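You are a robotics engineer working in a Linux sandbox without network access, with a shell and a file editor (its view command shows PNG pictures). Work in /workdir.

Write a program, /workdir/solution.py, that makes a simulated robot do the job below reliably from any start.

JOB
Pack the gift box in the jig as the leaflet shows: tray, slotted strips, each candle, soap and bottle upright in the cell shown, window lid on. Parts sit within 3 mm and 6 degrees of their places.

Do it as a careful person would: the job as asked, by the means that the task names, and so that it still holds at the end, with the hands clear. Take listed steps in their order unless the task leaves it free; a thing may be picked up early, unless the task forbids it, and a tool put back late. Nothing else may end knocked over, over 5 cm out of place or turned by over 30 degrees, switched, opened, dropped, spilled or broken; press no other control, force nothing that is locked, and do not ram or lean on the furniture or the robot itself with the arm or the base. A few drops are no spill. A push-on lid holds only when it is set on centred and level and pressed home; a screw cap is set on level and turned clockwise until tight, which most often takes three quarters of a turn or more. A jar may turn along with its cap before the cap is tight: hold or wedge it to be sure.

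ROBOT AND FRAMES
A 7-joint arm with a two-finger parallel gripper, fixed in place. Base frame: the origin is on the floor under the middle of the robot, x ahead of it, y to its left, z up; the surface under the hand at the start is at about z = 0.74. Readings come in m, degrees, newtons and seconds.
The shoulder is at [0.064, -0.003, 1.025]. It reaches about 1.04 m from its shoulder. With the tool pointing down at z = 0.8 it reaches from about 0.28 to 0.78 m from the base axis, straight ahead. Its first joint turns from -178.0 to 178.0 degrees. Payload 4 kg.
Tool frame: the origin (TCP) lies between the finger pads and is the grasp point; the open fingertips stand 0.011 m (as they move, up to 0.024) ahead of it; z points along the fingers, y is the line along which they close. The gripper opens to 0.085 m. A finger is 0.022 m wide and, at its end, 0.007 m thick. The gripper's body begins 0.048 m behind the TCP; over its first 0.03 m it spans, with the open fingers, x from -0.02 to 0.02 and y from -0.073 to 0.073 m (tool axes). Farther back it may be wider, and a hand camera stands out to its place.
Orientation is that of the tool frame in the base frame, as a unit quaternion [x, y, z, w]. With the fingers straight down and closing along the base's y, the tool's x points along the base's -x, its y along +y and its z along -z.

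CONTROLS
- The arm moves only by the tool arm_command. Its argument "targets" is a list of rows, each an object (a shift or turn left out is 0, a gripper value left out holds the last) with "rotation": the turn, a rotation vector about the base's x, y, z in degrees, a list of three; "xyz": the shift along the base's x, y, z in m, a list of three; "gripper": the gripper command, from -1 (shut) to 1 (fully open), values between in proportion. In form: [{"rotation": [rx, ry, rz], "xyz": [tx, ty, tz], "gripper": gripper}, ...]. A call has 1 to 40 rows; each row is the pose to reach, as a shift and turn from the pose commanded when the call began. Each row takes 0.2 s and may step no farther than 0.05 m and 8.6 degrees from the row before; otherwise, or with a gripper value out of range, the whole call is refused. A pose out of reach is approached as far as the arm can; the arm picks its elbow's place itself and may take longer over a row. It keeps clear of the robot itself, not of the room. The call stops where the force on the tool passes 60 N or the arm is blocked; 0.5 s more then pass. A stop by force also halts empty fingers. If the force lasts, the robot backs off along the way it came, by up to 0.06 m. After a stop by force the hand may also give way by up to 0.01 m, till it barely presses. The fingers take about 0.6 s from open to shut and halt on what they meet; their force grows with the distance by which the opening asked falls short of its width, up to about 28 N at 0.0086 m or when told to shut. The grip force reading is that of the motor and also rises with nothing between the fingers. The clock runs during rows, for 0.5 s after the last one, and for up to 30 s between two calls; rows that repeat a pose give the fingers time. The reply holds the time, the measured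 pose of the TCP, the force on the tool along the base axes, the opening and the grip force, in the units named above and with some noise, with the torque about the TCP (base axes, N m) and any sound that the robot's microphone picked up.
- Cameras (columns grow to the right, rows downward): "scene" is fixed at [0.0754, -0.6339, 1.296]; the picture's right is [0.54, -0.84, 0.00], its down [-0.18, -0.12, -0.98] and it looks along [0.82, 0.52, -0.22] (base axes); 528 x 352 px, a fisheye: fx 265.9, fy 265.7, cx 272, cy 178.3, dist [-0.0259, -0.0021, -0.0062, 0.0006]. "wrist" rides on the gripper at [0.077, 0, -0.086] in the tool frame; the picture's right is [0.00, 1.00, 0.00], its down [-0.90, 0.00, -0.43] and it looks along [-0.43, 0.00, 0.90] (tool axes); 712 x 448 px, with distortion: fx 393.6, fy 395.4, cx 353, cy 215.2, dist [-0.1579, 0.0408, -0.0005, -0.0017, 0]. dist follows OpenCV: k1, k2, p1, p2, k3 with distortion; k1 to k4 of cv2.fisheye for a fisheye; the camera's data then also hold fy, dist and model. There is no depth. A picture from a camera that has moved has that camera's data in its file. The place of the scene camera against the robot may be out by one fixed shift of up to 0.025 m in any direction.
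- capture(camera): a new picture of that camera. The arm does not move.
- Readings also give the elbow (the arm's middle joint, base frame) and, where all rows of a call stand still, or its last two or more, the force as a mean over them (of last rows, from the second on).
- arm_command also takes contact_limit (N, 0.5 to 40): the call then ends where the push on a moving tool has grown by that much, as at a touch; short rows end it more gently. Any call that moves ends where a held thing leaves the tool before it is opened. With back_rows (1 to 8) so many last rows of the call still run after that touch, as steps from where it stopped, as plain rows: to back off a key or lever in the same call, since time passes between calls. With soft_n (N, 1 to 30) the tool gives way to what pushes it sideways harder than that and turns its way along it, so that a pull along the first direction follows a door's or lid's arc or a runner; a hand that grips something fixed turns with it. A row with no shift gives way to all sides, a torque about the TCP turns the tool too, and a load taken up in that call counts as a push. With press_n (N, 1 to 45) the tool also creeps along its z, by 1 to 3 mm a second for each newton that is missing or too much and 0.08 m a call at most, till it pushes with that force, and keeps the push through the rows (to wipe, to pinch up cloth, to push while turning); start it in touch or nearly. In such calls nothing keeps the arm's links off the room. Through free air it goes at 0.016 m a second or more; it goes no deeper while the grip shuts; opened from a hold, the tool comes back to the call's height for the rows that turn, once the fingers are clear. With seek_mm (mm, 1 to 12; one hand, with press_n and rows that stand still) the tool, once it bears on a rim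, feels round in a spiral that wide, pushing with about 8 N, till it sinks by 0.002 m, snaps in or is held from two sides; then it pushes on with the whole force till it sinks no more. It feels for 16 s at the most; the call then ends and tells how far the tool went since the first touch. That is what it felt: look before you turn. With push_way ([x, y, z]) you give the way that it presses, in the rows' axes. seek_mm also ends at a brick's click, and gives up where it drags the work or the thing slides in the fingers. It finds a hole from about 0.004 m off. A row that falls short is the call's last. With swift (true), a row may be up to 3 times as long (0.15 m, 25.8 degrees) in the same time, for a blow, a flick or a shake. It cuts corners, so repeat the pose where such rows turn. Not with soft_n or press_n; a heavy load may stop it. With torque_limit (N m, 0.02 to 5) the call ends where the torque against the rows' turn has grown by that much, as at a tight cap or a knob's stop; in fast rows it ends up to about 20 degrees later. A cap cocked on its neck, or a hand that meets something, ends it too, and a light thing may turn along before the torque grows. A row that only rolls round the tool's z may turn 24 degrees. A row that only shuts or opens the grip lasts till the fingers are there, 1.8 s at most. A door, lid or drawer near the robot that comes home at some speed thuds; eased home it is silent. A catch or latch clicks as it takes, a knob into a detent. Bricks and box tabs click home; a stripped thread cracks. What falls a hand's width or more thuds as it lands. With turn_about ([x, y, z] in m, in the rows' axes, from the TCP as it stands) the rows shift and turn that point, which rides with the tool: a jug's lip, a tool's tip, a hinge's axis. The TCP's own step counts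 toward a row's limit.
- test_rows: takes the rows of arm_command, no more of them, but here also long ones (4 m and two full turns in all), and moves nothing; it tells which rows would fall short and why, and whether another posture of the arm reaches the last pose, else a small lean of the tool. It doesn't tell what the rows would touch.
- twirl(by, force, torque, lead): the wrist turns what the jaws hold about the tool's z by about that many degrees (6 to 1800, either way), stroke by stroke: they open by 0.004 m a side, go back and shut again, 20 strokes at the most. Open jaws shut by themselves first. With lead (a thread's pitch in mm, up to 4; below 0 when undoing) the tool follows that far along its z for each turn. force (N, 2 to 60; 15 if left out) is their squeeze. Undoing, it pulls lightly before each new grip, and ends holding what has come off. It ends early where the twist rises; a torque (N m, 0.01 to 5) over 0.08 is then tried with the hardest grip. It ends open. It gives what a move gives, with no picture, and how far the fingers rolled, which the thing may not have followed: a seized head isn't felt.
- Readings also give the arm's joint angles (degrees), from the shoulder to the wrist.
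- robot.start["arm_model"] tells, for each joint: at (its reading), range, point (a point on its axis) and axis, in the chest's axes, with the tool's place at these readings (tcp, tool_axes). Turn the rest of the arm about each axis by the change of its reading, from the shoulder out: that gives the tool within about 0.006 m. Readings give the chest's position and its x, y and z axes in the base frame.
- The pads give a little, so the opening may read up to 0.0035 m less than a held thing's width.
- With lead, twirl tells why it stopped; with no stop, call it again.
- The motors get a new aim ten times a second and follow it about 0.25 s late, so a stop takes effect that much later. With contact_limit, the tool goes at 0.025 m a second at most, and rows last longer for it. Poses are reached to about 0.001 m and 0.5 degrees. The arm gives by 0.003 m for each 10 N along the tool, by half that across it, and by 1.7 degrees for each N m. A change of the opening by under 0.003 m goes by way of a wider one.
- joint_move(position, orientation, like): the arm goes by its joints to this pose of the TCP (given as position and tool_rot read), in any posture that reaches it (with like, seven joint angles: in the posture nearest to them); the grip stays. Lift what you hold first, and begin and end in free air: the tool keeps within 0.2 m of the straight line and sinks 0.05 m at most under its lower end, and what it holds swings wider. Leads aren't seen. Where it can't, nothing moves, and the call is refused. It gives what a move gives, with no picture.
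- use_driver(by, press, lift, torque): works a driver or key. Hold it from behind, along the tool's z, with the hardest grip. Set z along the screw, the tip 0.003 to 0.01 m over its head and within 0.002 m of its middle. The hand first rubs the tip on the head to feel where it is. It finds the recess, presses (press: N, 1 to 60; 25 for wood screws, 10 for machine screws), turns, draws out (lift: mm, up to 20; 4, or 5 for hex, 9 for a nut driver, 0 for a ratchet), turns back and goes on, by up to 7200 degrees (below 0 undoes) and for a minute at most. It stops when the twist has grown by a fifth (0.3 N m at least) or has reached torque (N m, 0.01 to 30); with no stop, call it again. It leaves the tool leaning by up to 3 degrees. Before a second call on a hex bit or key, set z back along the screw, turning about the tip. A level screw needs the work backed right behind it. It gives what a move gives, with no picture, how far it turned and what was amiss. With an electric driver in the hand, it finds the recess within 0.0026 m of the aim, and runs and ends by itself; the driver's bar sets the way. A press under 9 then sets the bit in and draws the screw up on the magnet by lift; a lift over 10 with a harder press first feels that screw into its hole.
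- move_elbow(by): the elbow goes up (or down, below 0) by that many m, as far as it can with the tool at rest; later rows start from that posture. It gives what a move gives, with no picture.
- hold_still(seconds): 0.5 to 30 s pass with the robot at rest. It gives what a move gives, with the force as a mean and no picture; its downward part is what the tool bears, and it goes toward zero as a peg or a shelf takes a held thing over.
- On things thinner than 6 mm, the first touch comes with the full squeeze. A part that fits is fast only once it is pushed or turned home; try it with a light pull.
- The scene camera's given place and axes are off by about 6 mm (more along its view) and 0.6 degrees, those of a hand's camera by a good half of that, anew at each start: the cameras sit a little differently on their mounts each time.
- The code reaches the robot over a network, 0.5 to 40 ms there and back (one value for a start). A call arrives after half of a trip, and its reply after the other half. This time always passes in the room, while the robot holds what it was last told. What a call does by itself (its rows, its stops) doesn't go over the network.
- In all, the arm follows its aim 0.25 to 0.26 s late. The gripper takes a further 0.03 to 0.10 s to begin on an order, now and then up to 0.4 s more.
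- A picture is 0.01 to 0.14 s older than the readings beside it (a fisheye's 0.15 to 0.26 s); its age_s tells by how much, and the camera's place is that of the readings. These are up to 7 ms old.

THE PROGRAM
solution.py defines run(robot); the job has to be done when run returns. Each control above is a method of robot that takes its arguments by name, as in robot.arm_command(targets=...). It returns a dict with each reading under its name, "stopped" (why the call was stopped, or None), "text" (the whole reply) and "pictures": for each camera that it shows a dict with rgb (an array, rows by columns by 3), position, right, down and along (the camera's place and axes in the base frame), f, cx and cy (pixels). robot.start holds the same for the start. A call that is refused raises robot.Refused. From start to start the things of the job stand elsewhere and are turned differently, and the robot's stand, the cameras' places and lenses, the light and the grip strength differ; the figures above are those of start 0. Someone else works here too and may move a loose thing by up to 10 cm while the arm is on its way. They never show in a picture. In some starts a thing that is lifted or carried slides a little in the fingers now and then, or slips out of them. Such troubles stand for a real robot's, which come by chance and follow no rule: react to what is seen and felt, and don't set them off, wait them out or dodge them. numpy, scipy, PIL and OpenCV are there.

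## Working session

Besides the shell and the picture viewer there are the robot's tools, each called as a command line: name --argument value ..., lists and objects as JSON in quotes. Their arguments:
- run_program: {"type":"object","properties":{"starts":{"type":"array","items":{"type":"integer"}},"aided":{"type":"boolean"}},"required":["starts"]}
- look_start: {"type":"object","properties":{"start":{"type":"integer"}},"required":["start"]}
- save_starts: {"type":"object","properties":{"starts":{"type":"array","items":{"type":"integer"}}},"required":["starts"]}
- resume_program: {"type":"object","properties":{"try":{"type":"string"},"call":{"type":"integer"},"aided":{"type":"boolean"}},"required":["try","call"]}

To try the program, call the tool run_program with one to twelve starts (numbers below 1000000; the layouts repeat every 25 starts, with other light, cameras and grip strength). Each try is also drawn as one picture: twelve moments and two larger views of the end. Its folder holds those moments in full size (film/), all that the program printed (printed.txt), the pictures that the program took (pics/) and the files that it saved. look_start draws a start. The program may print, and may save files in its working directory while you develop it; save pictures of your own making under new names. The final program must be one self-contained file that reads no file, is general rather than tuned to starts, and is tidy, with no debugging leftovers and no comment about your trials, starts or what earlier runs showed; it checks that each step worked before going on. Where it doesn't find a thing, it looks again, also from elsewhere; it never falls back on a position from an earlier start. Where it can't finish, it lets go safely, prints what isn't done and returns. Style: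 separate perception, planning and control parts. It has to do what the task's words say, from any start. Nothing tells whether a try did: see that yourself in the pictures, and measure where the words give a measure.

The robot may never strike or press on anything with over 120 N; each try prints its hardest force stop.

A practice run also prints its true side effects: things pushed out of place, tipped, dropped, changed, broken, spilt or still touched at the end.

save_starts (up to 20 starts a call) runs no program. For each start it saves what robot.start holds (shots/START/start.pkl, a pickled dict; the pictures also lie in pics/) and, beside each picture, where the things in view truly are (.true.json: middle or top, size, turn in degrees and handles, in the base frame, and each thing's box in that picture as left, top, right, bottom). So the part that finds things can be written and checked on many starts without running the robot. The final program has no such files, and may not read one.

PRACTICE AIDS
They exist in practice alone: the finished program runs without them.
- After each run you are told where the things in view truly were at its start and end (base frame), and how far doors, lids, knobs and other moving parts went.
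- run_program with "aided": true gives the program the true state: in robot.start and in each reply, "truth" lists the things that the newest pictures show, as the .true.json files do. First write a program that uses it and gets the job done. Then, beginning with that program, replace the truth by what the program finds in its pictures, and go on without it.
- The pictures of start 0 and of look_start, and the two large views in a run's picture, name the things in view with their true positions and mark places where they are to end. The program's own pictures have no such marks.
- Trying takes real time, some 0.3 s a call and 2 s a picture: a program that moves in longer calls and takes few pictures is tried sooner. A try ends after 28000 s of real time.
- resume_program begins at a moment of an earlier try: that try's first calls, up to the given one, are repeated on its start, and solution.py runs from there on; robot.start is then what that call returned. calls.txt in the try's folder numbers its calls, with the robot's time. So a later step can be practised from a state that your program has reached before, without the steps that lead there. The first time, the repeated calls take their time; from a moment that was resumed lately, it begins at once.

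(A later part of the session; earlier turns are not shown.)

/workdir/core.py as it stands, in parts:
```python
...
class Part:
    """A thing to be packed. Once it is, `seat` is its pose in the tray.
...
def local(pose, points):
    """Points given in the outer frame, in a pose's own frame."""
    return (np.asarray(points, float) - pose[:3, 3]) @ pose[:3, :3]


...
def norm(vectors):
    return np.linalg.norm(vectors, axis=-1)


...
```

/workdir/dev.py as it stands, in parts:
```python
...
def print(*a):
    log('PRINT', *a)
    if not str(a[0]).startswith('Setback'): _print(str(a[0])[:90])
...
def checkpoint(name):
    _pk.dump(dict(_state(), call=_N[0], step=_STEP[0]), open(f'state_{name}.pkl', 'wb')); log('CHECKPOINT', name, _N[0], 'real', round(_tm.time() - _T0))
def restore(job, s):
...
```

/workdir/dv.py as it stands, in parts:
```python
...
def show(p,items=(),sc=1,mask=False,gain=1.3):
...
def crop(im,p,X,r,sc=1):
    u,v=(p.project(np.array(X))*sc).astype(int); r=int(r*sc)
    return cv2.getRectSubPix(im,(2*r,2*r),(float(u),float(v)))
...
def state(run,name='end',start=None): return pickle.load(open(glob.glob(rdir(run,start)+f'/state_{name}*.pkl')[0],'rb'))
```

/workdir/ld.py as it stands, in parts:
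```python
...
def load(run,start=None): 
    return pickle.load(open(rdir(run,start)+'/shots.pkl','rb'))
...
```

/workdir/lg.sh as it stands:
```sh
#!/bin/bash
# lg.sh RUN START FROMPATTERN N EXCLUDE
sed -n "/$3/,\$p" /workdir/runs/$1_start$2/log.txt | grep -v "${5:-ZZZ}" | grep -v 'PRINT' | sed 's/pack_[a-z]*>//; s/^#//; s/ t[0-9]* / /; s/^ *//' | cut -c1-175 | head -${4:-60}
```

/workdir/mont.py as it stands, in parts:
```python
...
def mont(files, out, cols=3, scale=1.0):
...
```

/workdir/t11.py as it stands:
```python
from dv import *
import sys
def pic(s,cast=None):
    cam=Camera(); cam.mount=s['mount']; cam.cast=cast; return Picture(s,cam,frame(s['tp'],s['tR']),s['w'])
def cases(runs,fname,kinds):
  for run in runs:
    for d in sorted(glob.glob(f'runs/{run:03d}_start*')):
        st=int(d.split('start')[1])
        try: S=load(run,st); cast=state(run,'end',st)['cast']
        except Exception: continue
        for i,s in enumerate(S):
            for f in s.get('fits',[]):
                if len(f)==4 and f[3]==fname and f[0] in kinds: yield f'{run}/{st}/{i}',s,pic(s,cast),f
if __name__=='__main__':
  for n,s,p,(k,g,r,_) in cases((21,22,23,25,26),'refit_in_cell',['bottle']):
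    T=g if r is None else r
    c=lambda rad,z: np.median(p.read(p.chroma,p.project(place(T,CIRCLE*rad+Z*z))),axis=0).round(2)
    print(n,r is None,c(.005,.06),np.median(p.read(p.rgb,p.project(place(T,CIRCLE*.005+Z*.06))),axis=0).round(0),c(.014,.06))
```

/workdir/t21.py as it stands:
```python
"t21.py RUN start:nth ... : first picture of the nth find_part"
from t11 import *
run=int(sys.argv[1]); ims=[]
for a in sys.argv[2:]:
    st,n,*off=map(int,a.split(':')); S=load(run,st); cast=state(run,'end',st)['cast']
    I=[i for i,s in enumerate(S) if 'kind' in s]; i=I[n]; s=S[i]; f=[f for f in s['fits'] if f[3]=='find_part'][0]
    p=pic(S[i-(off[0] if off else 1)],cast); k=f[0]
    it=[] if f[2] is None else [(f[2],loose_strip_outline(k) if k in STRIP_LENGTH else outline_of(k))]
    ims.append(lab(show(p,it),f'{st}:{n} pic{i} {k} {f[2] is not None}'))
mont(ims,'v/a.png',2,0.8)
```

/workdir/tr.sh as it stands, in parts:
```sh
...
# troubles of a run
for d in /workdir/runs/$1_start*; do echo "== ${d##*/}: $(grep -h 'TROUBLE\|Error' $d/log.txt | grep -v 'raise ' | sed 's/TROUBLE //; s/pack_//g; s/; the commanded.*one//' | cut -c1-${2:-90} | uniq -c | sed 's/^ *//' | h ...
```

View /workdir/v/a.png

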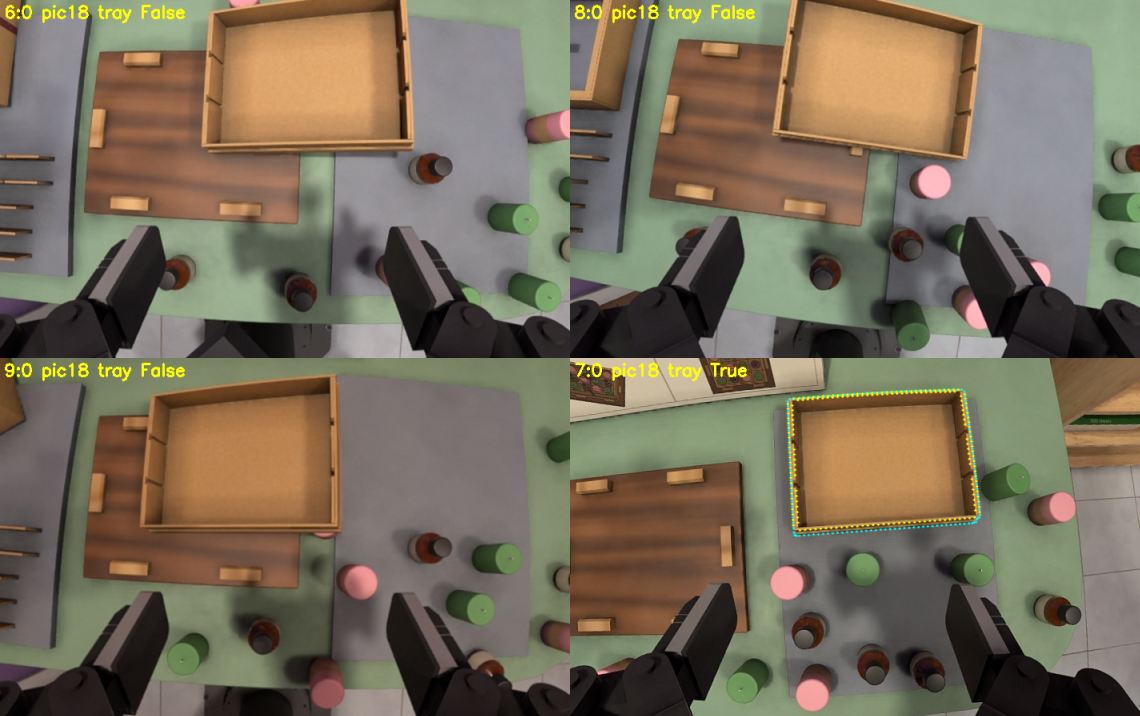

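```bash
cd /workdir && ./lg.sh 031 10 'DROP short 13' 62 'travel\|PIC\|settle\|measure\|refit_jig\|refit tray\|back_off' | cut -c1-150
```

```text
DROP short 13 18
find_part short [-93.7 -14.5 41.8] yaw 118.07 lean [-42.4 79.39] moved [15.8 -25.8 -5.5] [89.8 -3.9 -4.2] 0.65/47 0.67/49 0.59/41 0.64/51 0.52/43 0.47
find_part short [-93.8 -14.8 41.3] yaw 118.18 lean [-42.37 79.4 ] moved [15.6 -25.6 -6. ] [89.8 -4. -3.9] 0.80/76 0.62/56 0.62/60 0.83/93 0.86/78 0.65
TAKE short [-93.4 -15. 41.3] yaw 118.23 lean [-42.44 79.36] tilt 90 w36/50 lift0 slant0
165 fetch>take n3 e[-0.9 -0.7 0.5] 0.3 p[-77.7 -7.6 92.5] F[0.1 0.3 0.4] M[0. 0.01 -0. ] w49.4 
166 fetch>take>feel n8 e[-0.6 -1. -3. ] 0.3 p[-78.1 -7.6 61. ] F[0.4 -0.2 0. ] M[-0.04 -0.02 -0.02] w50.1 STOP row 8: touch 
167 fetch>take n1 e[-0.3 0.2 0.2] 0.0 p[-77.8 -7.7 63.1] F[0.2 0. -0.1] M[-0.01 -0.02 0.04] w50.1 
168 fetch>take>grip n1 e[-0.2 0.2 0. ] 0.0 p[-77.9 -7.6 63.3] F[0.5 -0.1 -0.2] M[0.05 -0. 0.01] w35.9 
170 fetch>put_down n3 e[0.1 0.9 -0.2] 0.4 p[107.2 0.1 98.5] F[-0.1 -1. -0.3] M[0.01 -0.03 -0.02] w35.9 
171 fetch>put_down>feel n10 e[0.7 0.5 -11.5] 0.4 p[106.8 0.6 62.8] F[-0.3 -0.4 -1.6] M[0. -0.03 -0.02] w35.9 STOP row 10: touch 
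172 fetch>put_down>release>grip n1 e[-0.1 -0. 0.2] 0.0 p[106.8 0.5 62.6] F[-0.7 -0.7 -0.2] M[0.02 0.01 -0.01] w45.9 
173 fetch>put_down>release n4 e[-0.8 -0.5 -0. ] 0.0 p[106.3 -0.1 137.8] F[-0.7 0.1 -0.1] M[-0.01 0.01 -0.02] w45.9 
TAKE short [88.9 1.3 41.5] yaw 90.15 lean [-0.26 89.64] tilt 90 w3/42 lift25 slant65
175 fetch>take n3 e[-0.2 -0.3 0.6] 0.2 p[154.2 1.3 72.8] F[-0.1 -0.6 1. ] M[0.01 0. 0.02] w42.0 
176 fetch>take>feel n6 e[0.4 -0.1 -0.3] 0.2 p[129.8 1.8 61. ] F[-1.1 -0.2 0.2] M[0. 0. 0.02] w42.0 
177 fetch>take>grip n1 e[0.4 0.5 0.6] 0.0 p[129.4 2.2 60.3] F[0.1 -0.3 -0.1] M[0.01 0.03 -0.01] w3.1 
179 fetch>put_down n3 e[0.2 -0.2 1. ] 0.4 p[-300.2 -113.7 80.6] F[-0.1 -0.4 0.7] M[-0. -0.05 -0.01] w3.1 
180 fetch>put_down>feel n10 e[1.2 1.8 -17.8] 0.4 p[-301.3 -111.7 52.4] F[0. 0.5 -0.1] M[0.01 0.02 0.01] w3.1 STOP row 9: touch 
182 fetch>put_down>release>grip n1 e[0. 0. 0.] 0.6 p[-300.4 -113.5 52.6] F[-0.1 0.1 -0.2] M[0. -0.03 0.02] w14.0 
183 fetch>put_down>release n4 e[0.2 -0.1 -1. ] 0.6 p[-300.5 -113.6 128.6] F[0.4 -0.1 -0.6] M[-0.01 -0.02 -0. ] w14.0 
refit short None 0.00/0 0.42/34
find_part short [-298.3 -116.8 -0.1] yaw -176.19 lean [89.78 6.33] moved [-1.6 3.7 1.9] [-89.8 -0. -0.5] 0.54/141 0.59/129 0.50/136 0.71/125 0.68/118 
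find_part short [-298.2 -117. -0.4] yaw -176.20 lean [89.8 6.05] moved [-1.6 3.9 1.6] [-89.8 0.2 -0.3] 0.31/73 0.55/143 0.26/56 0.37/80 0.33/66 0.33/6
TAKE short [-298.2 -117. -0.4] yaw 3.80 lean [89.8 6.05] tilt 90 w36/50 lift0 slant0
200 fetch>take n3 e[-0.3 -0.3 0.5] 0.5 p[-297.3 -134.7 50.8] F[-0. 0.3 -0.2] M[-0.04 0.01 -0.01] w50.8 
201 fetch>take>feel n8 e[-0.2 -0.4 -2.4] 0.5 p[-297.2 -134.6 18.7] F[-0.4 0.1 -1.9] M[0.01 0. 0.01] w50.8 STOP row 8: touch 
202 fetch>take n1 e[-0. 0.1 0. ] 0.0 p[-297.2 -134.7 21. ] F[-0.8 -0.3 -1.2] M[0.01 -0.01 -0. ] w50.8 
203 fetch>take>grip n1 e[0.3 1. -0.2] 0.3 p[-296.8 -135.6 21.2] F[-0.6 2.7 -1.7] M[-0.07 0.04 0.1 ] w38.8 
205 fetch>put_down n3 e[-0.1 0.5 1.1] 0.5 p[106.8 0.5 96.8] F[-0.1 0.1 0.7] M[-0.04 -0.01 0.02] w38.8 
206 fetch>put_down>feel n10 e[-0.4 0.2 -11.9] 0.5 p[106.5 0.2 62.8] F[-0.6 -0. -1.5] M[-0.04 0.05 0.01] w38.8 STOP row 10: touch 
208 fetch>put_down>release>grip n1 e[0. 0. 0.] 0.1 p[106.7 1.4 63.1] F[-0.2 -0.8 -0.1] M[0. -0. 0.01] w45.9 
209 fetch>put_down>release n4 e[-0.5 0.4 -0.3] 0.0 p[107. 0.9 138.4] F[-0.3 0.4 -0.1] M[0.01 0.02 -0.01] w45.9 
TAKE short [88.7 1.5 41.5] yaw 89.90 lean [-0.04 89.98] tilt 90 w3/42 lift25 slant65
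211 fetch>take n3 e[-0.7 0.5 -0.3] 0.3 p[155.3 0.5 72. ] F[-0.6 0.7 -0.5] M[0.01 0.03 -0.02] w43.1 
212 fetch>take>feel n6 e[-0.3 0.2 0.3] 0.3 p[129.3 1.2 60.2] F[0.4 0.2 -0.5] M[0.01 -0. 0.01] w42.7 
213 fetch>take>grip n1 e[-0.1 0. -0.1] 0.0 p[129.4 1.1 60.2] F[0.5 -0.2 0.4] M[-0.01 0.03 -0.01] w0.1 
TROUBLE the fingers missed the short strip | fetch>take
find_part short [181.6 -5.3 -6.1] yaw -98.96 lean [-13.19 -76.35] moved [-6.5 -66.2 81.9] [1.9 167. 37.3] 0.94/230 0.78/181 0.78/188 0.78/188 0.94/231
find_part short [181.5 -5.7 -5.3] yaw 81.00 lean [-13.39 -76.06] moved [-7. -65.4 82. ] [-154.1 2. -12.3] 0.52/132 0.67/166 0.54/143 0.62/148 0.68/167
TAKE short [181.4 -5.6 -5.3] yaw -98.98 lean [-13.36 -76.07] tilt 77 w36/50 lift0 slant13
230 fetch>take n3 e[-0.2 -0. 0.7] 0.4 p[175.3 -4.1 48.4] F[0.2 -0.2 0. ] M[0.03 -0. 0.02] w50.3 
231 fetch>take>feel n7 e[-0.4 -0.5 -4. ] 0.3 p[168.1 -3.1 18.9] F[-0.2 0.5 -0.6] M[-0.02 0. 0.03] w50.3 STOP row 7: touch 
232 fetch>take n1 e[0.3 -0.5 0.1] 0.2 p[168.1 -2.8 21.2] F[-0.5 -0. 0.4] M[0.01 -0.02 -0.03] w50.3 
233 fetch>take>grip n1 e[0.6 -0.2 -0.7] 0.2 p[168.7 -2.5 21.9] F[0.2 0.1 -2.1] M[0.04 0.01 -0. ] w0.0 
TROUBLE the fingers missed the short strip | fetch>take
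find_part short [169.8 -3.4 -4.8] yaw 81.21 lean [-12.81 -73.77] moved [-0.2 -2.5 11.3] [-0.4 -3.7 -180. ] 0.66/157 0.76/121 0.69/122 0.72/116 0.71/11
find_part short [170.2 -3.6 -4.5] yaw 81.15 lean [-13.88 -79.15] moved [-0. -2.2 10.9] [-0.3 4.9 -179.7] 0.71/136 0.72/133 0.55/129 0.85/176 0.69/131 
TAKE short [170.9 -3.8 -4.6] yaw -98.86 lean [-13.89 -79.15] tilt 80 w36/50 lift0 slant10
250 fetch>take n3 e[0.2 0.1 -0.2] 0.4 p[162.2 -1.5 49.6] F[-0.1 -0.4 -0.5] M[-0.02 0.02 -0.03] w50.4 
251 fetch>take>feel n8 e[-0.3 -0.2 -13.4] 0.2 p[158.3 -0.9 28.1] F[-0.2 -0. -0.8] M[0.06 -0.02 0. ] w50.4 STOP row 7: touch 
TROUBLE the fingers met something on their way to the short strip | fetch>take
find_part short [170.7 -3.6 -5. ] yaw 81.24 lean [-12.84 -74.81] moved [-0.2 -0.5 0.1] [0.3 7. 179.6] 0.77/134 0.87/169 0.66/130 0.78/133 0.78/135 0.6
find_part short [170.8 -3.6 -4. ] yaw 81.21 lean [-13.69 -79.53] moved [-0.2 0.5 0.2] [0.2 -0.5 179.8] 0.56/106 0.50/107 0.60/125 0.67/143 0.60/116 0.
TAKE short [170.4 -3.7 -4. ] yaw -98.79 lean [-13.69 -79.53] tilt 81 w36/50 lift0 slant9
268 fetch>take n3 e[0.1 -0.8 0.7] 0.1 p[160.3 -1.3 49.3] F[-0.4 0.4 0.4] M[0. 0.01 0.05] w50.5 
269 fetch>take>feel n8 e[-0.4 0.2 -13.3] 0.3 p[157.9 -1. 28.4] F[-1. 0.2 -1.6] M[0.06 -0.01 -0.01] w50.5 STOP row 7: touch 
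TROUBLE the fingers met something on their way to the short strip | fetch>take
find_part short [170.2 -3.6 -5.6] yaw 81.07 lean [-13.46 -73.37] moved [-0.1 -1.6 -0.1] [0.4 -9.6 -179.2] 0.80/139 0.66/154 0.71/128 0.79/137 0.59/137
find_part short [170.4 -3.7 -4.5] yaw 81.14 lean [-13.81 -79.44] moved [0. -0.5 -0.1] [0.1 -0.1 -180. ] 0.45/101 0.69/137 0.40/85 0.68/134 0.61/111 0.
TAKE short [170.5 -3.6 -4.5] yaw -98.87 lean [-13.83 -79.43] tilt 81 w36/50 lift0 slant10
286 fetch>take n3 e[0.1 0.3 0.6] 0.3 p[161.6 -1.4 48.7] F[0.4 0.1 -0.1] M[0.01 -0.04 -0.04] w50.2 
287 fetch>take>feel n7 e[-1. -0.4 -13.5] 0.3 p[157.5 -1.4 28.3] F[-0.5 -0.4 -2.1] M[-0.01 0.03 -0.02] w50.2 STOP row 6: touch 
```

```bash
cd /workdir && python3 t21.py 31 10:1 10:3 10:5 10:7
```

```text
(no output)
```

View /workdir/v/a.png

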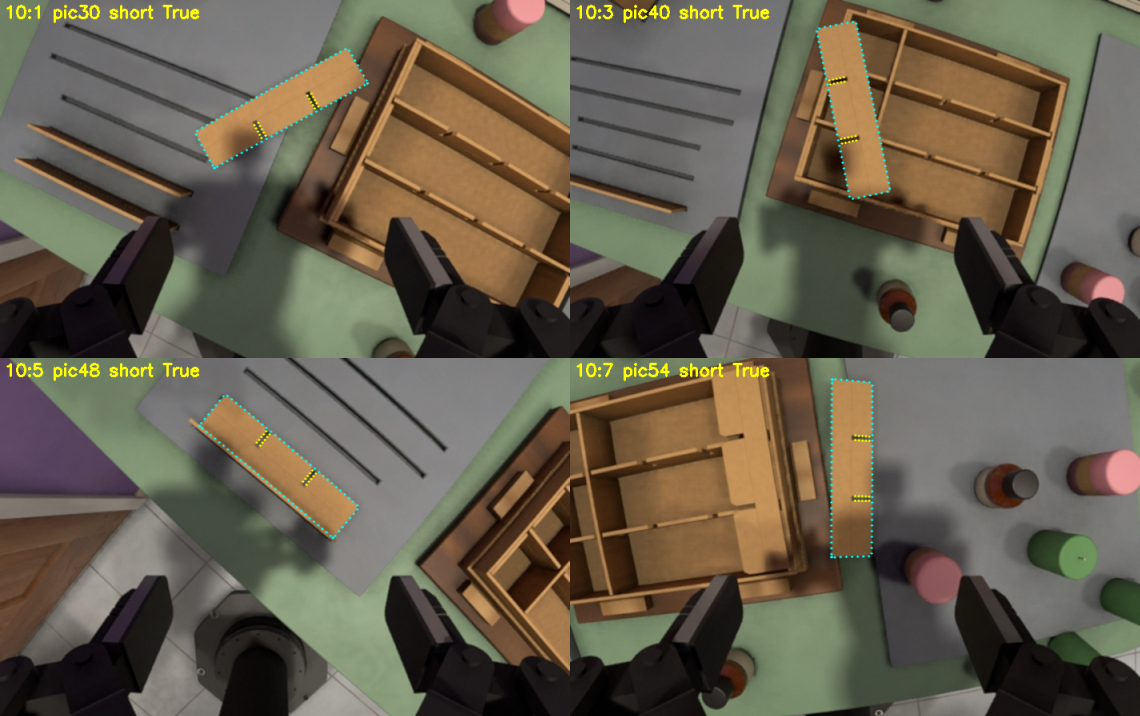

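```bash
cd /workdir && f() { sed -n '/CHECKPOINT s05/,$p' runs/031_start$1/log.txt | grep 'TAKE\|TROUBLE\|DROP\|CHECKP\|take>grip\|refit .*None' | grep -v 'injected' | sed 's/pack_[a-z]*>//; s/^#[0-9]* t[0-9]* fetch>take>grip.* w/-> w/; s/^ *//; s/ lean \[[^]]*\]//; s/CHECKPOINT //; s/ real.*//; s/TROUBLE //; s/; the commanded.*//; s/ yaw / y/' | cut -c1-100 | tr '\n' '|' | sed 's/|->/ ->/g' | tr '|' '\n' | grep -v '^ \|^s[01]' ; }; for s in 7 11 12 13; do echo "== $s"; f $s | head -24; done
```

```text
== 7
TAKE long [-320.3 -43.1 -10. ] y-0.02 tilt 0 w3/18 lift0 slant5 -> w3.0 
a move ended early (stopped in row 7: the held thing left the tool
TAKE long [-321.3 -47.3 -11.2] y-0.06 tilt 1 w3/18 lift0 slant5 -> w2.9 
TAKE long [-320.6 -79.5 -9.9] y-0.13 tilt 0 w3/18 lift0 slant0 -> w2.6 
TAKE short [-321.9 -111.7 -9.8] y179.87 tilt 0 w3/18 lift0 slant0 -> w2.6 
TAKE short [-320.9 -144.2 -9.8] y179.80 tilt 0 w3/18 lift0 slant0 -> w2.9 
DROP short 16 18
TAKE short [14.5 0.5 40.1] y-82.99 tilt 90 w36/50 lift0 slant15 -> w36.1 
there is no free path 
TAKE short [84.9 1.7 41.5] y90.24 tilt 90 w3/53 lift35 slant55 -> w3.4 
TAKE short [-325.2 -133.4 -2. ] y179.61 tilt 1 w3/18 lift0 slant1 -> w2.8 
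DROP short 9 18
TAKE short [-320.2 -133. -2.4] y179.82 tilt 0 w3/18 lift0 slant0 -> w2.8 
the strip did not go down 
TAKE short [-320.8 -152.4 -2. ] y-179.96 tilt 1 w3/18 lift0 slant1 -> w2.8 
the strip did not go down 
TAKE short [-319.5 -133.4 -2. ] y-179.83 tilt 0 w3/18 lift0 slant0 -> w3.0 
the strip did not go down 
TAKE short [-321.2 -152.7 -2. ] y179.94 tilt 1 w3/18 lift0 slant1 -> w2.9 
the strip did not go down 
TAKE short [-322.7 -132.5 -2.1] y179.94 tilt 1 w3/18 lift0 slant1 -> w2.9 
the strip did not go down 
TAKE short [-319.2 -132.8 -2. ] y-179.73 tilt 1 w3/18 lift0 slant1 -> w2.5 
a move ended early (stopped in row 14: the held thing left the tool
== 11
TAKE long [-319.7 -44.6 -10.7] y0.20 tilt 0 w3/14 lift0 slant5 -> w2.5 
TAKE long [-320.2 -77.7 -10.6] y0.16 tilt 0 w3/18 lift0 slant0 -> w2.7 
TAKE short [-320.8 -110.5 -10.1] y-179.74 tilt 1 w3/18 lift0 slant1 -> w2.7 
TAKE short [-320.4 -142.7 -10.1] y179.57 tilt 1 w3/18 lift0 slant1 -> w3.0 
TAKE short [-320.6 -174.4 -10.1] y180.00 tilt 1 w3/18 lift0 slant1 -> w2.7 
DROP short 11 18
TAKE short [-139.2 -49.6 44.2] y135.28 tilt 83 w3/53 lift35 slant53 -> w3.2 
refit short None 0.40/32 0.29/27
TAKE short [-318.3 -188.3 -0.4] y-177.96 tilt 90 w36/50 lift0 slant0 -> w0.0 
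the fingers missed the short strip 
TAKE short [-258.4 -199. -0.4] y178.57 tilt 90 w36/50 lift0 slant0 -> w35.8 
TAKE short [88.9 1.2 41.5] y90.00 tilt 90 w3/53 lift35 slant55 -> w3.2 
TAKE short [-321.6 -184.8 -1.9] y179.74 tilt 1 w3/18 lift0 slant1 -> w2.6 
DROP short 16 18
TAKE short [-322.1 -182.4 -6. ] y179.71 tilt 1 w3/18 lift0 slant1 -> w2.8 
end 246
== 12
TAKE long [-315.4 -48.4 -10.1] y-2.14 tilt 0 w3/13 lift0 slant15 -> w2.9 
DROP long 12 14
TAKE long [-36.3 37.1 26.2] y0.10 tilt 20 w3/18 lift0 slant20 -> w3.3 
DROP long 5 8
TAKE long [-20.6 39.2 24.5] y-1.24 tilt 90 w36/50 lift0 slant11 -> w36.1 
TAKE long [86.5 0.2 41.5] y89.35 tilt 90 w3/53 lift35 slant57 -> w3.6 
TAKE long [-316.4 -56.9 -2. ] y177.89 tilt 0 w3/18 lift0 slant25 -> w2.9 
TAKE long [-316.3 -81.1 -10. ] y177.84 tilt 1 w3/18 lift0 slant20 -> w3.2 
TAKE short [-317.9 -113. -9.7] y177.83 tilt 1 w3/18 lift0 slant10 -> w3.4 
TAKE short [-319.6 -147.4 -9.7] y177.76 tilt 1 w3/18 lift0 slant5 -> w2.8 
TAKE short [-320.6 -180.2 -9.9] y177.79 tilt 0 w3/18 lift0 slant5 -> w2.7 
end 236
== 13
TAKE long [-334.1 -33.8 -10.8] y-0.17 tilt 0 w3/18 lift0 slant0 -> w2.8 
DROP long 8 14
TAKE long [-204.1 14.6 18.9] y-0.66 tilt 12 w3/18 lift0 slant7 -> w2.9 
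the strip's first end missed its place 
TAKE long [-327.9 -22.4 -2. ] y-0.13 tilt 1 w3/18 lift0 slant5 -> w3.3 
TAKE long [-331.4 -66.9 -10.8] y-0.21 tilt 0 w3/18 lift0 slant0 -> w2.8 
DROP long 13 14
TAKE long [-5.3 -19.3 22.9] y0.40 tilt 90 w36/50 lift0 slant10 -> w35.8 
TAKE long [88.8 1.1 41.5] y89.85 tilt 90 w3/42 lift25 slant65 -> w3.3 
TAKE long [-334.9 -73.8 -2. ] y179.95 tilt 0 w3/18 lift0 slant10 -> w2.8 
TAKE short [-335.6 -98.7 -10.2] y179.95 tilt 1 w3/18 lift0 slant1 -> w2.7 
TAKE short [-335.2 -131.8 -10.2] y179.95 tilt 0 w3/18 lift0 slant0 -> w2.7 
TAKE short [-335. -164. -10.3] y179.95 tilt 0 w3/18 lift0 slant0 -> w3.0 
end 227
```

```bash
cd /workdir && python3 - <<'E'
from t11 import *
S=load(31,7); last=None
for i,s in enumerate(S):
    if not s['truth']: continue
    L=[(round(float(local(s['jig'],t['centre'])[1]*1000)),round(float(t['centre'][2]*1000)),t['tilt']) for t in s['truth'] if t['name']=='long strip'] if s['jig'] is not None else None
    k=[x[1] for x in L] if L else None
    if k!=last and i>20: print(i,s['call'],s['tag'],L)
    last=k
E
grep -A14 'there is no free path' runs/031_start7/log.txt | head -3 | cut -c1-200;  n=$(grep -n 'DROP short 16' runs/031_start7/log.txt | head -1 | cut -d: -f1); sed -n "$((n-26)),$((n+60))p" runs/031_start7/log.txt | grep -v 'PIC\|seek>travel\|settle\|refit_jig' | sed 's/pack_[a-z]*>//; s/^#//; s/ t[0-9]* / /; s/^ *//' | cut -c1-140 | head -48
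```

```text
35 97 pack_strip>carry [(-80, 762, 0), (26, 852, 0)]
36 114 pack_strip>fetch>spot [(-80, 762, 0), (25, 776, 0)]
37 119 pack_strip>carry [(-27, 850, 0), (25, 776, 0)]
38 139 pack_strip>fetch>spot [(-26, 776, 0), (26, 776, 0)]
62 297 recover>measure_tray>measure_jig [(-26, 782, 3), (27, 782, 3)]
65 333 recover>measure_tray>measure_jig [(-28, 776, 0), (25, 776, 0)]
68 370 recover>measure_tray>measure_jig [(-27, 776, 0), (26, 782, 3)]
71 408 recover>measure_tray>measure_jig [(-26, 784, 3), (27, 776, 0)]
TROUBLE there is no free path | pack_strip>fetch>travel
PRINT Setback while setting in strip 4: there is no free path.
#186 t281 recover>back_off>relax n1 e[1.7 0.3 0.2] 0.5 p[104.9 -8.8 133.4] F[-0.2 0. -0. ] M[-0.01 -0.02 -0.02] w45.8 
refit short [-321.9 -111.7 -9.8] yaw 179.87 lean [0.47 -0.06] moved [1.5 2.7 -0. ] [-0.4 -0. -0.2] 0.80/64
TAKE short [-321.9 -111.7 -9.8] yaw 179.87 lean [0.47 -0.06] tilt 0 w3/18 lift0 slant0
140 fetch>take n3 e[-0.2 0.4 0.6] 0.3 p[-331.2 -111.8 56.9] F[-0.7 0.6 -0.2] M[-0.02 -0.02 -0.01] w18.3 
141 fetch>take>feel n6 e[-0. -0.1 0.8] 0.3 p[-331.4 -112.1 28.7] F[0.2 0.3 -0.2] M[-0.03 -0.02 -0. ] w18.3 
142 fetch>take>grip n1 e[0.3 0.2 -0.5] 0.4 p[-331.7 -111.9 29.2] F[0.3 -1.3 -0.1] M[0.04 0.02 0.04] w2.6 
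143 carry>bring>travel n18 e[0.9 -0.8 -2. ] 0.5 p[-51.7 10.3 119.5] F[-0.6 0.4 -0.6] M[-0.04 -0.02 0.01] w2.6 
refit_held short [-51.3 -1.5 80.8] yaw 89.82 lean [-0.23 -0.47] moved [-2.6 -0.1 -0. ] [0. -0. 0.] 0.62/31 0.76/39 0.52/30
refit_rim tray [1.2 1. -0.1] yaw 0.05 lean [0.04 0.05] moved [-0.8 1.2 -0. ] [0. 0. 0.1] 0.80/152 0.80/152
145 slot_in n3 e[1.3 -1.1 -2.1] 0.5 p[-52.9 21.3 95. ] F[-1. -0.7 0.1] M[-0.03 -0.02 0.02] w2.6 
147 slot_in>feel n2 e[-0.8 -0.4 0.4] 0.1 p[-52.2 16.4 79.1] F[0.7 -0.5 -0.6] M[-0.01 0. 0. ] w2.6 
148 slot_in>press n3 e[1.5 -0. 0.4] 0.2 p[-51.8 18.7 78.7] F[-0.4 -0.2 -0.1] M[0.02 -0. 0.01] w2.6 
149 slot_in>press n7 e[2.5 -0.6 -0.9] 0.5 p[-52.4 15.3 68.7] F[-1.4 -0.3 -0.1] M[-0.01 -0.08 -0.01] w2.6 
150 slot_in n1 e[1.3 0.3 -0. ] 0.3 p[-52.1 15. 68.7] F[0.3 -0.6 1.1] M[0.01 0.04 -0. ] w2.6 
151 slot_in>push_home>feel n7 e[-0.5 0.5 -6.7] 0.3 p[-51.9 13.2 43.2] F[1.1 -0.3 0.3] M[0.02 -0.08 -0.01] w2.6 STOP row 7: touch 
152 release>grip n1 e[-0.1 0. 0.2] 0.1 p[-51.9 13.1 43. ] F[-0.1 0. 0.3] M[0.02 -0.02 -0.01] w14.0 
153 release n4 e[1. -0.3 0.1] 0.0 p[-52.2 14.2 118.1] F[0.3 -0.1 0.4] M[0. 0.02 0. ] w14.0 
CHECKPOINT s08 153 real 418
154 fetch>travel n14 e[0.8 -0.7 0.9] 0.3 p[-330.3 -142.4 103.5] F[0.5 -0.7 0.8] M[-0.01 0.01 -0. ] w17.9 
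refit short [-320.9 -144.2 -9.8] yaw 179.80 lean [0.3 -0.13] moved [0.9 1.9 0.1] [-0.8 0.1 -0.3] 0.72/58
TAKE short [-320.9 -144.2 -9.8] yaw 179.80 lean [0.3 -0.13] tilt 0 w3/18 lift0 slant0
156 fetch>take n3 e[0.7 -0.9 -0.2] 0.2 p[-331.2 -145.4 57.7] F[-0.2 0.9 -0.2] M[0.01 0.01 -0.04] w17.9 
157 fetch>take>feel n6 e[0.1 -0.3 0.5] 0.2 p[-330.6 -144.7 29. ] F[0.4 -0. 0.6] M[-0.02 -0.02 0.02] w17.9 
158 fetch>take>grip n1 e[-0.1 -0.2 0.2] 0.0 p[-330.5 -144.9 28.8] F[0.9 -0.1 0.7] M[-0.01 0.02 0. ] w2.9 
DROP short 16 18
159 carry>bring>travel n18 e[-0.2 0.3 -0.3] 0.5 p[1.6 10.5 118. ] F[0.3 1. -0.2] M[0.07 0.02 -0.01] w10.8 
160 carry>bring>travel n1 e[-332.6 156.1 -86.5] 90.3 p[1.7 10.6 118. ] F[-0.3 -0.2 -0.1] M[-0. -0.01 0.01] w0.0 
TROUBLE a move ended early (the held thing left the tool (injected)) | carry>bring>travel
PRINT Setback while setting in strip 4: a move ended early (the held thing left the tool (injected)).
find_part short [-20.5 -2.9 40.4] yaw 97.07 lean [-10.95 89.33] moved [-3.1 -94.9 -9.3] [88.6 -17.5 -17.5] 0.69/59 0.67/74 0.74/63 0.84/87 0
find_part short [14.7 0.9 40.1] yaw 97.01 lean [10.94 -89.33] moved [-17.1 -127.4 -9.5] [-88.9 17.7 -17.4] 0.59/75 0.84/101 0.50/73 0.73/90 
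173 recover>measure_tray>measure_jig>travel n6 e[-1.8 -0.6 -0.8] 0.4 p[-58.4 -44.2 171.9] F[-0.5 0.5 0.5] M[-0.01 0.06 -0. ] w84.7 
refit tray [0.6 0.8 0.2] yaw -0.01 lean [0.01 -0.09] moved [0.6 0.8 0.2] [0. -0.1 -0. ] 0.27/25 0.98/172 0.58/153 0.69/187
175 fetch>travel n11 e[0.3 -0.1 -1.1] 0.2 p[-4.4 5.3 141.8] F[-0.5 -0.3 -0.7] M[-0.02 0.03 0.03] w49.7 
TAKE short [14.5 0.5 40.1] yaw -82.99 lean [10.93 -89.33] tilt 90 w36/50 lift0 slant15
176 fetch>take n3 e[1.2 -0.5 1. ] 0.3 p[-4.9 5.6 92.6] F[0.9 0.3 -0.3] M[-0.01 -0.01 -0.01] w49.7 
177 fetch>take>feel n8 e[0.4 -0. 1.5] 0.2 p[-4.3 4.7 57.3] F[0.3 -0.8 0.3] M[-0.02 -0.02 0.02] w49.7 
178 fetch>take>grip n1 e[0.2 -0.3 -1. ] 0.2 p[-4.7 5.1 58.2] F[-0.4 0. -2.4] M[-0.01 -0. -0.01] w36.1 
179 fetch>put_down>bring>travel n25 e[-0. 0.2 -0.3] 0.4 p[100.8 -4.6 132. ] F[-0.2 0. 0.3] M[0.02 -0. 0. ] w36.1 
180 fetch>put_down>bring>travel n2 e[0.4 -0.3 -1.3] 0.3 p[106.9 -6.4 134.8] F[0.2 0.5 0.5] M[-0.03 0.04 -0.01] w36.1 
181 fetch>put_down n3 e[-0.3 -1.3 -0.1] 0.3 p[107.9 -5.4 93.9] F[-0.1 0.2 0.2] M[-0.01 -0. 0.01] w36.1 
182 fetch>put_down>feel n10 e[-3.1 -1.2 -11.1] 0.3 p[107.8 -5.6 58.2] F[-0.3 -0.4 0.7] M[0.02 0.02 -0.01] w36.1 STOP row 10: touch 
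184 fetch>put_down>release>grip n1 e[0. 0. 0.1] 0.0 p[106.4 -5. 58.3] F[0.3 0. -0.2] M[-0.01 0.01 0.03] w45.8 
185 fetch>put_down>release n4 e[2. 1.2 -1.2] 0.1 p[105.2 -7.2 134. ] F[0. -0.9 -0.2] M[-0. 0.01 0. ] w45.8 
TROUBLE there is no free path | fetch>travel
PRINT Setback while setting in strip 4: there is no free path.
186 recover>back_off>relax n1 e[1.7 0.3 0.2] 0.5 p[104.9 -8.8 133.4] F[-0.2 0. -0. ] M[-0.01 -0.02 -0.02] w45.8 
187 recover>measure_tray>measure_jig>travel n11 e[-0.5 0.6 -0.3] 0.4 p[59.4 40.4 171.9] F[-0.3 -0.8 0.3] M[-0.01 0.04 0.02] w85.2 
refit tray [-0.5 0.9 -0.4] yaw -0.07 lean [-0.89 -0.23] moved [-0.5 0.9 -0.4] [-0.9 -0.2 -0.1] 0.02/2 0.81/145 0.55/151 0.53/147
```

```bash
cd /workdir && python3 - <<'E'
from t11 import *
S=load(31,7); cast=state(31,'end',7)['cast']
I=[i for i,s in enumerate(S) if s.get('kind')=='short']; print(I); ims=[]
for i in range(I[0]-2,I[1]+1):
    p=pic(S[i],cast); r=S[I[1]]['fits'][-1][2]
    rad=95*.3/norm(p.eye-r[:3,3]); c=crop(show(p,[],2),p,Part('short',r).middle,rad*1.2,2); ims.append(cv2.resize(c,(380,380)))
mont(ims,'v/a.png',3,1)
E
```

```text
[43, 46, 52, 55]
```

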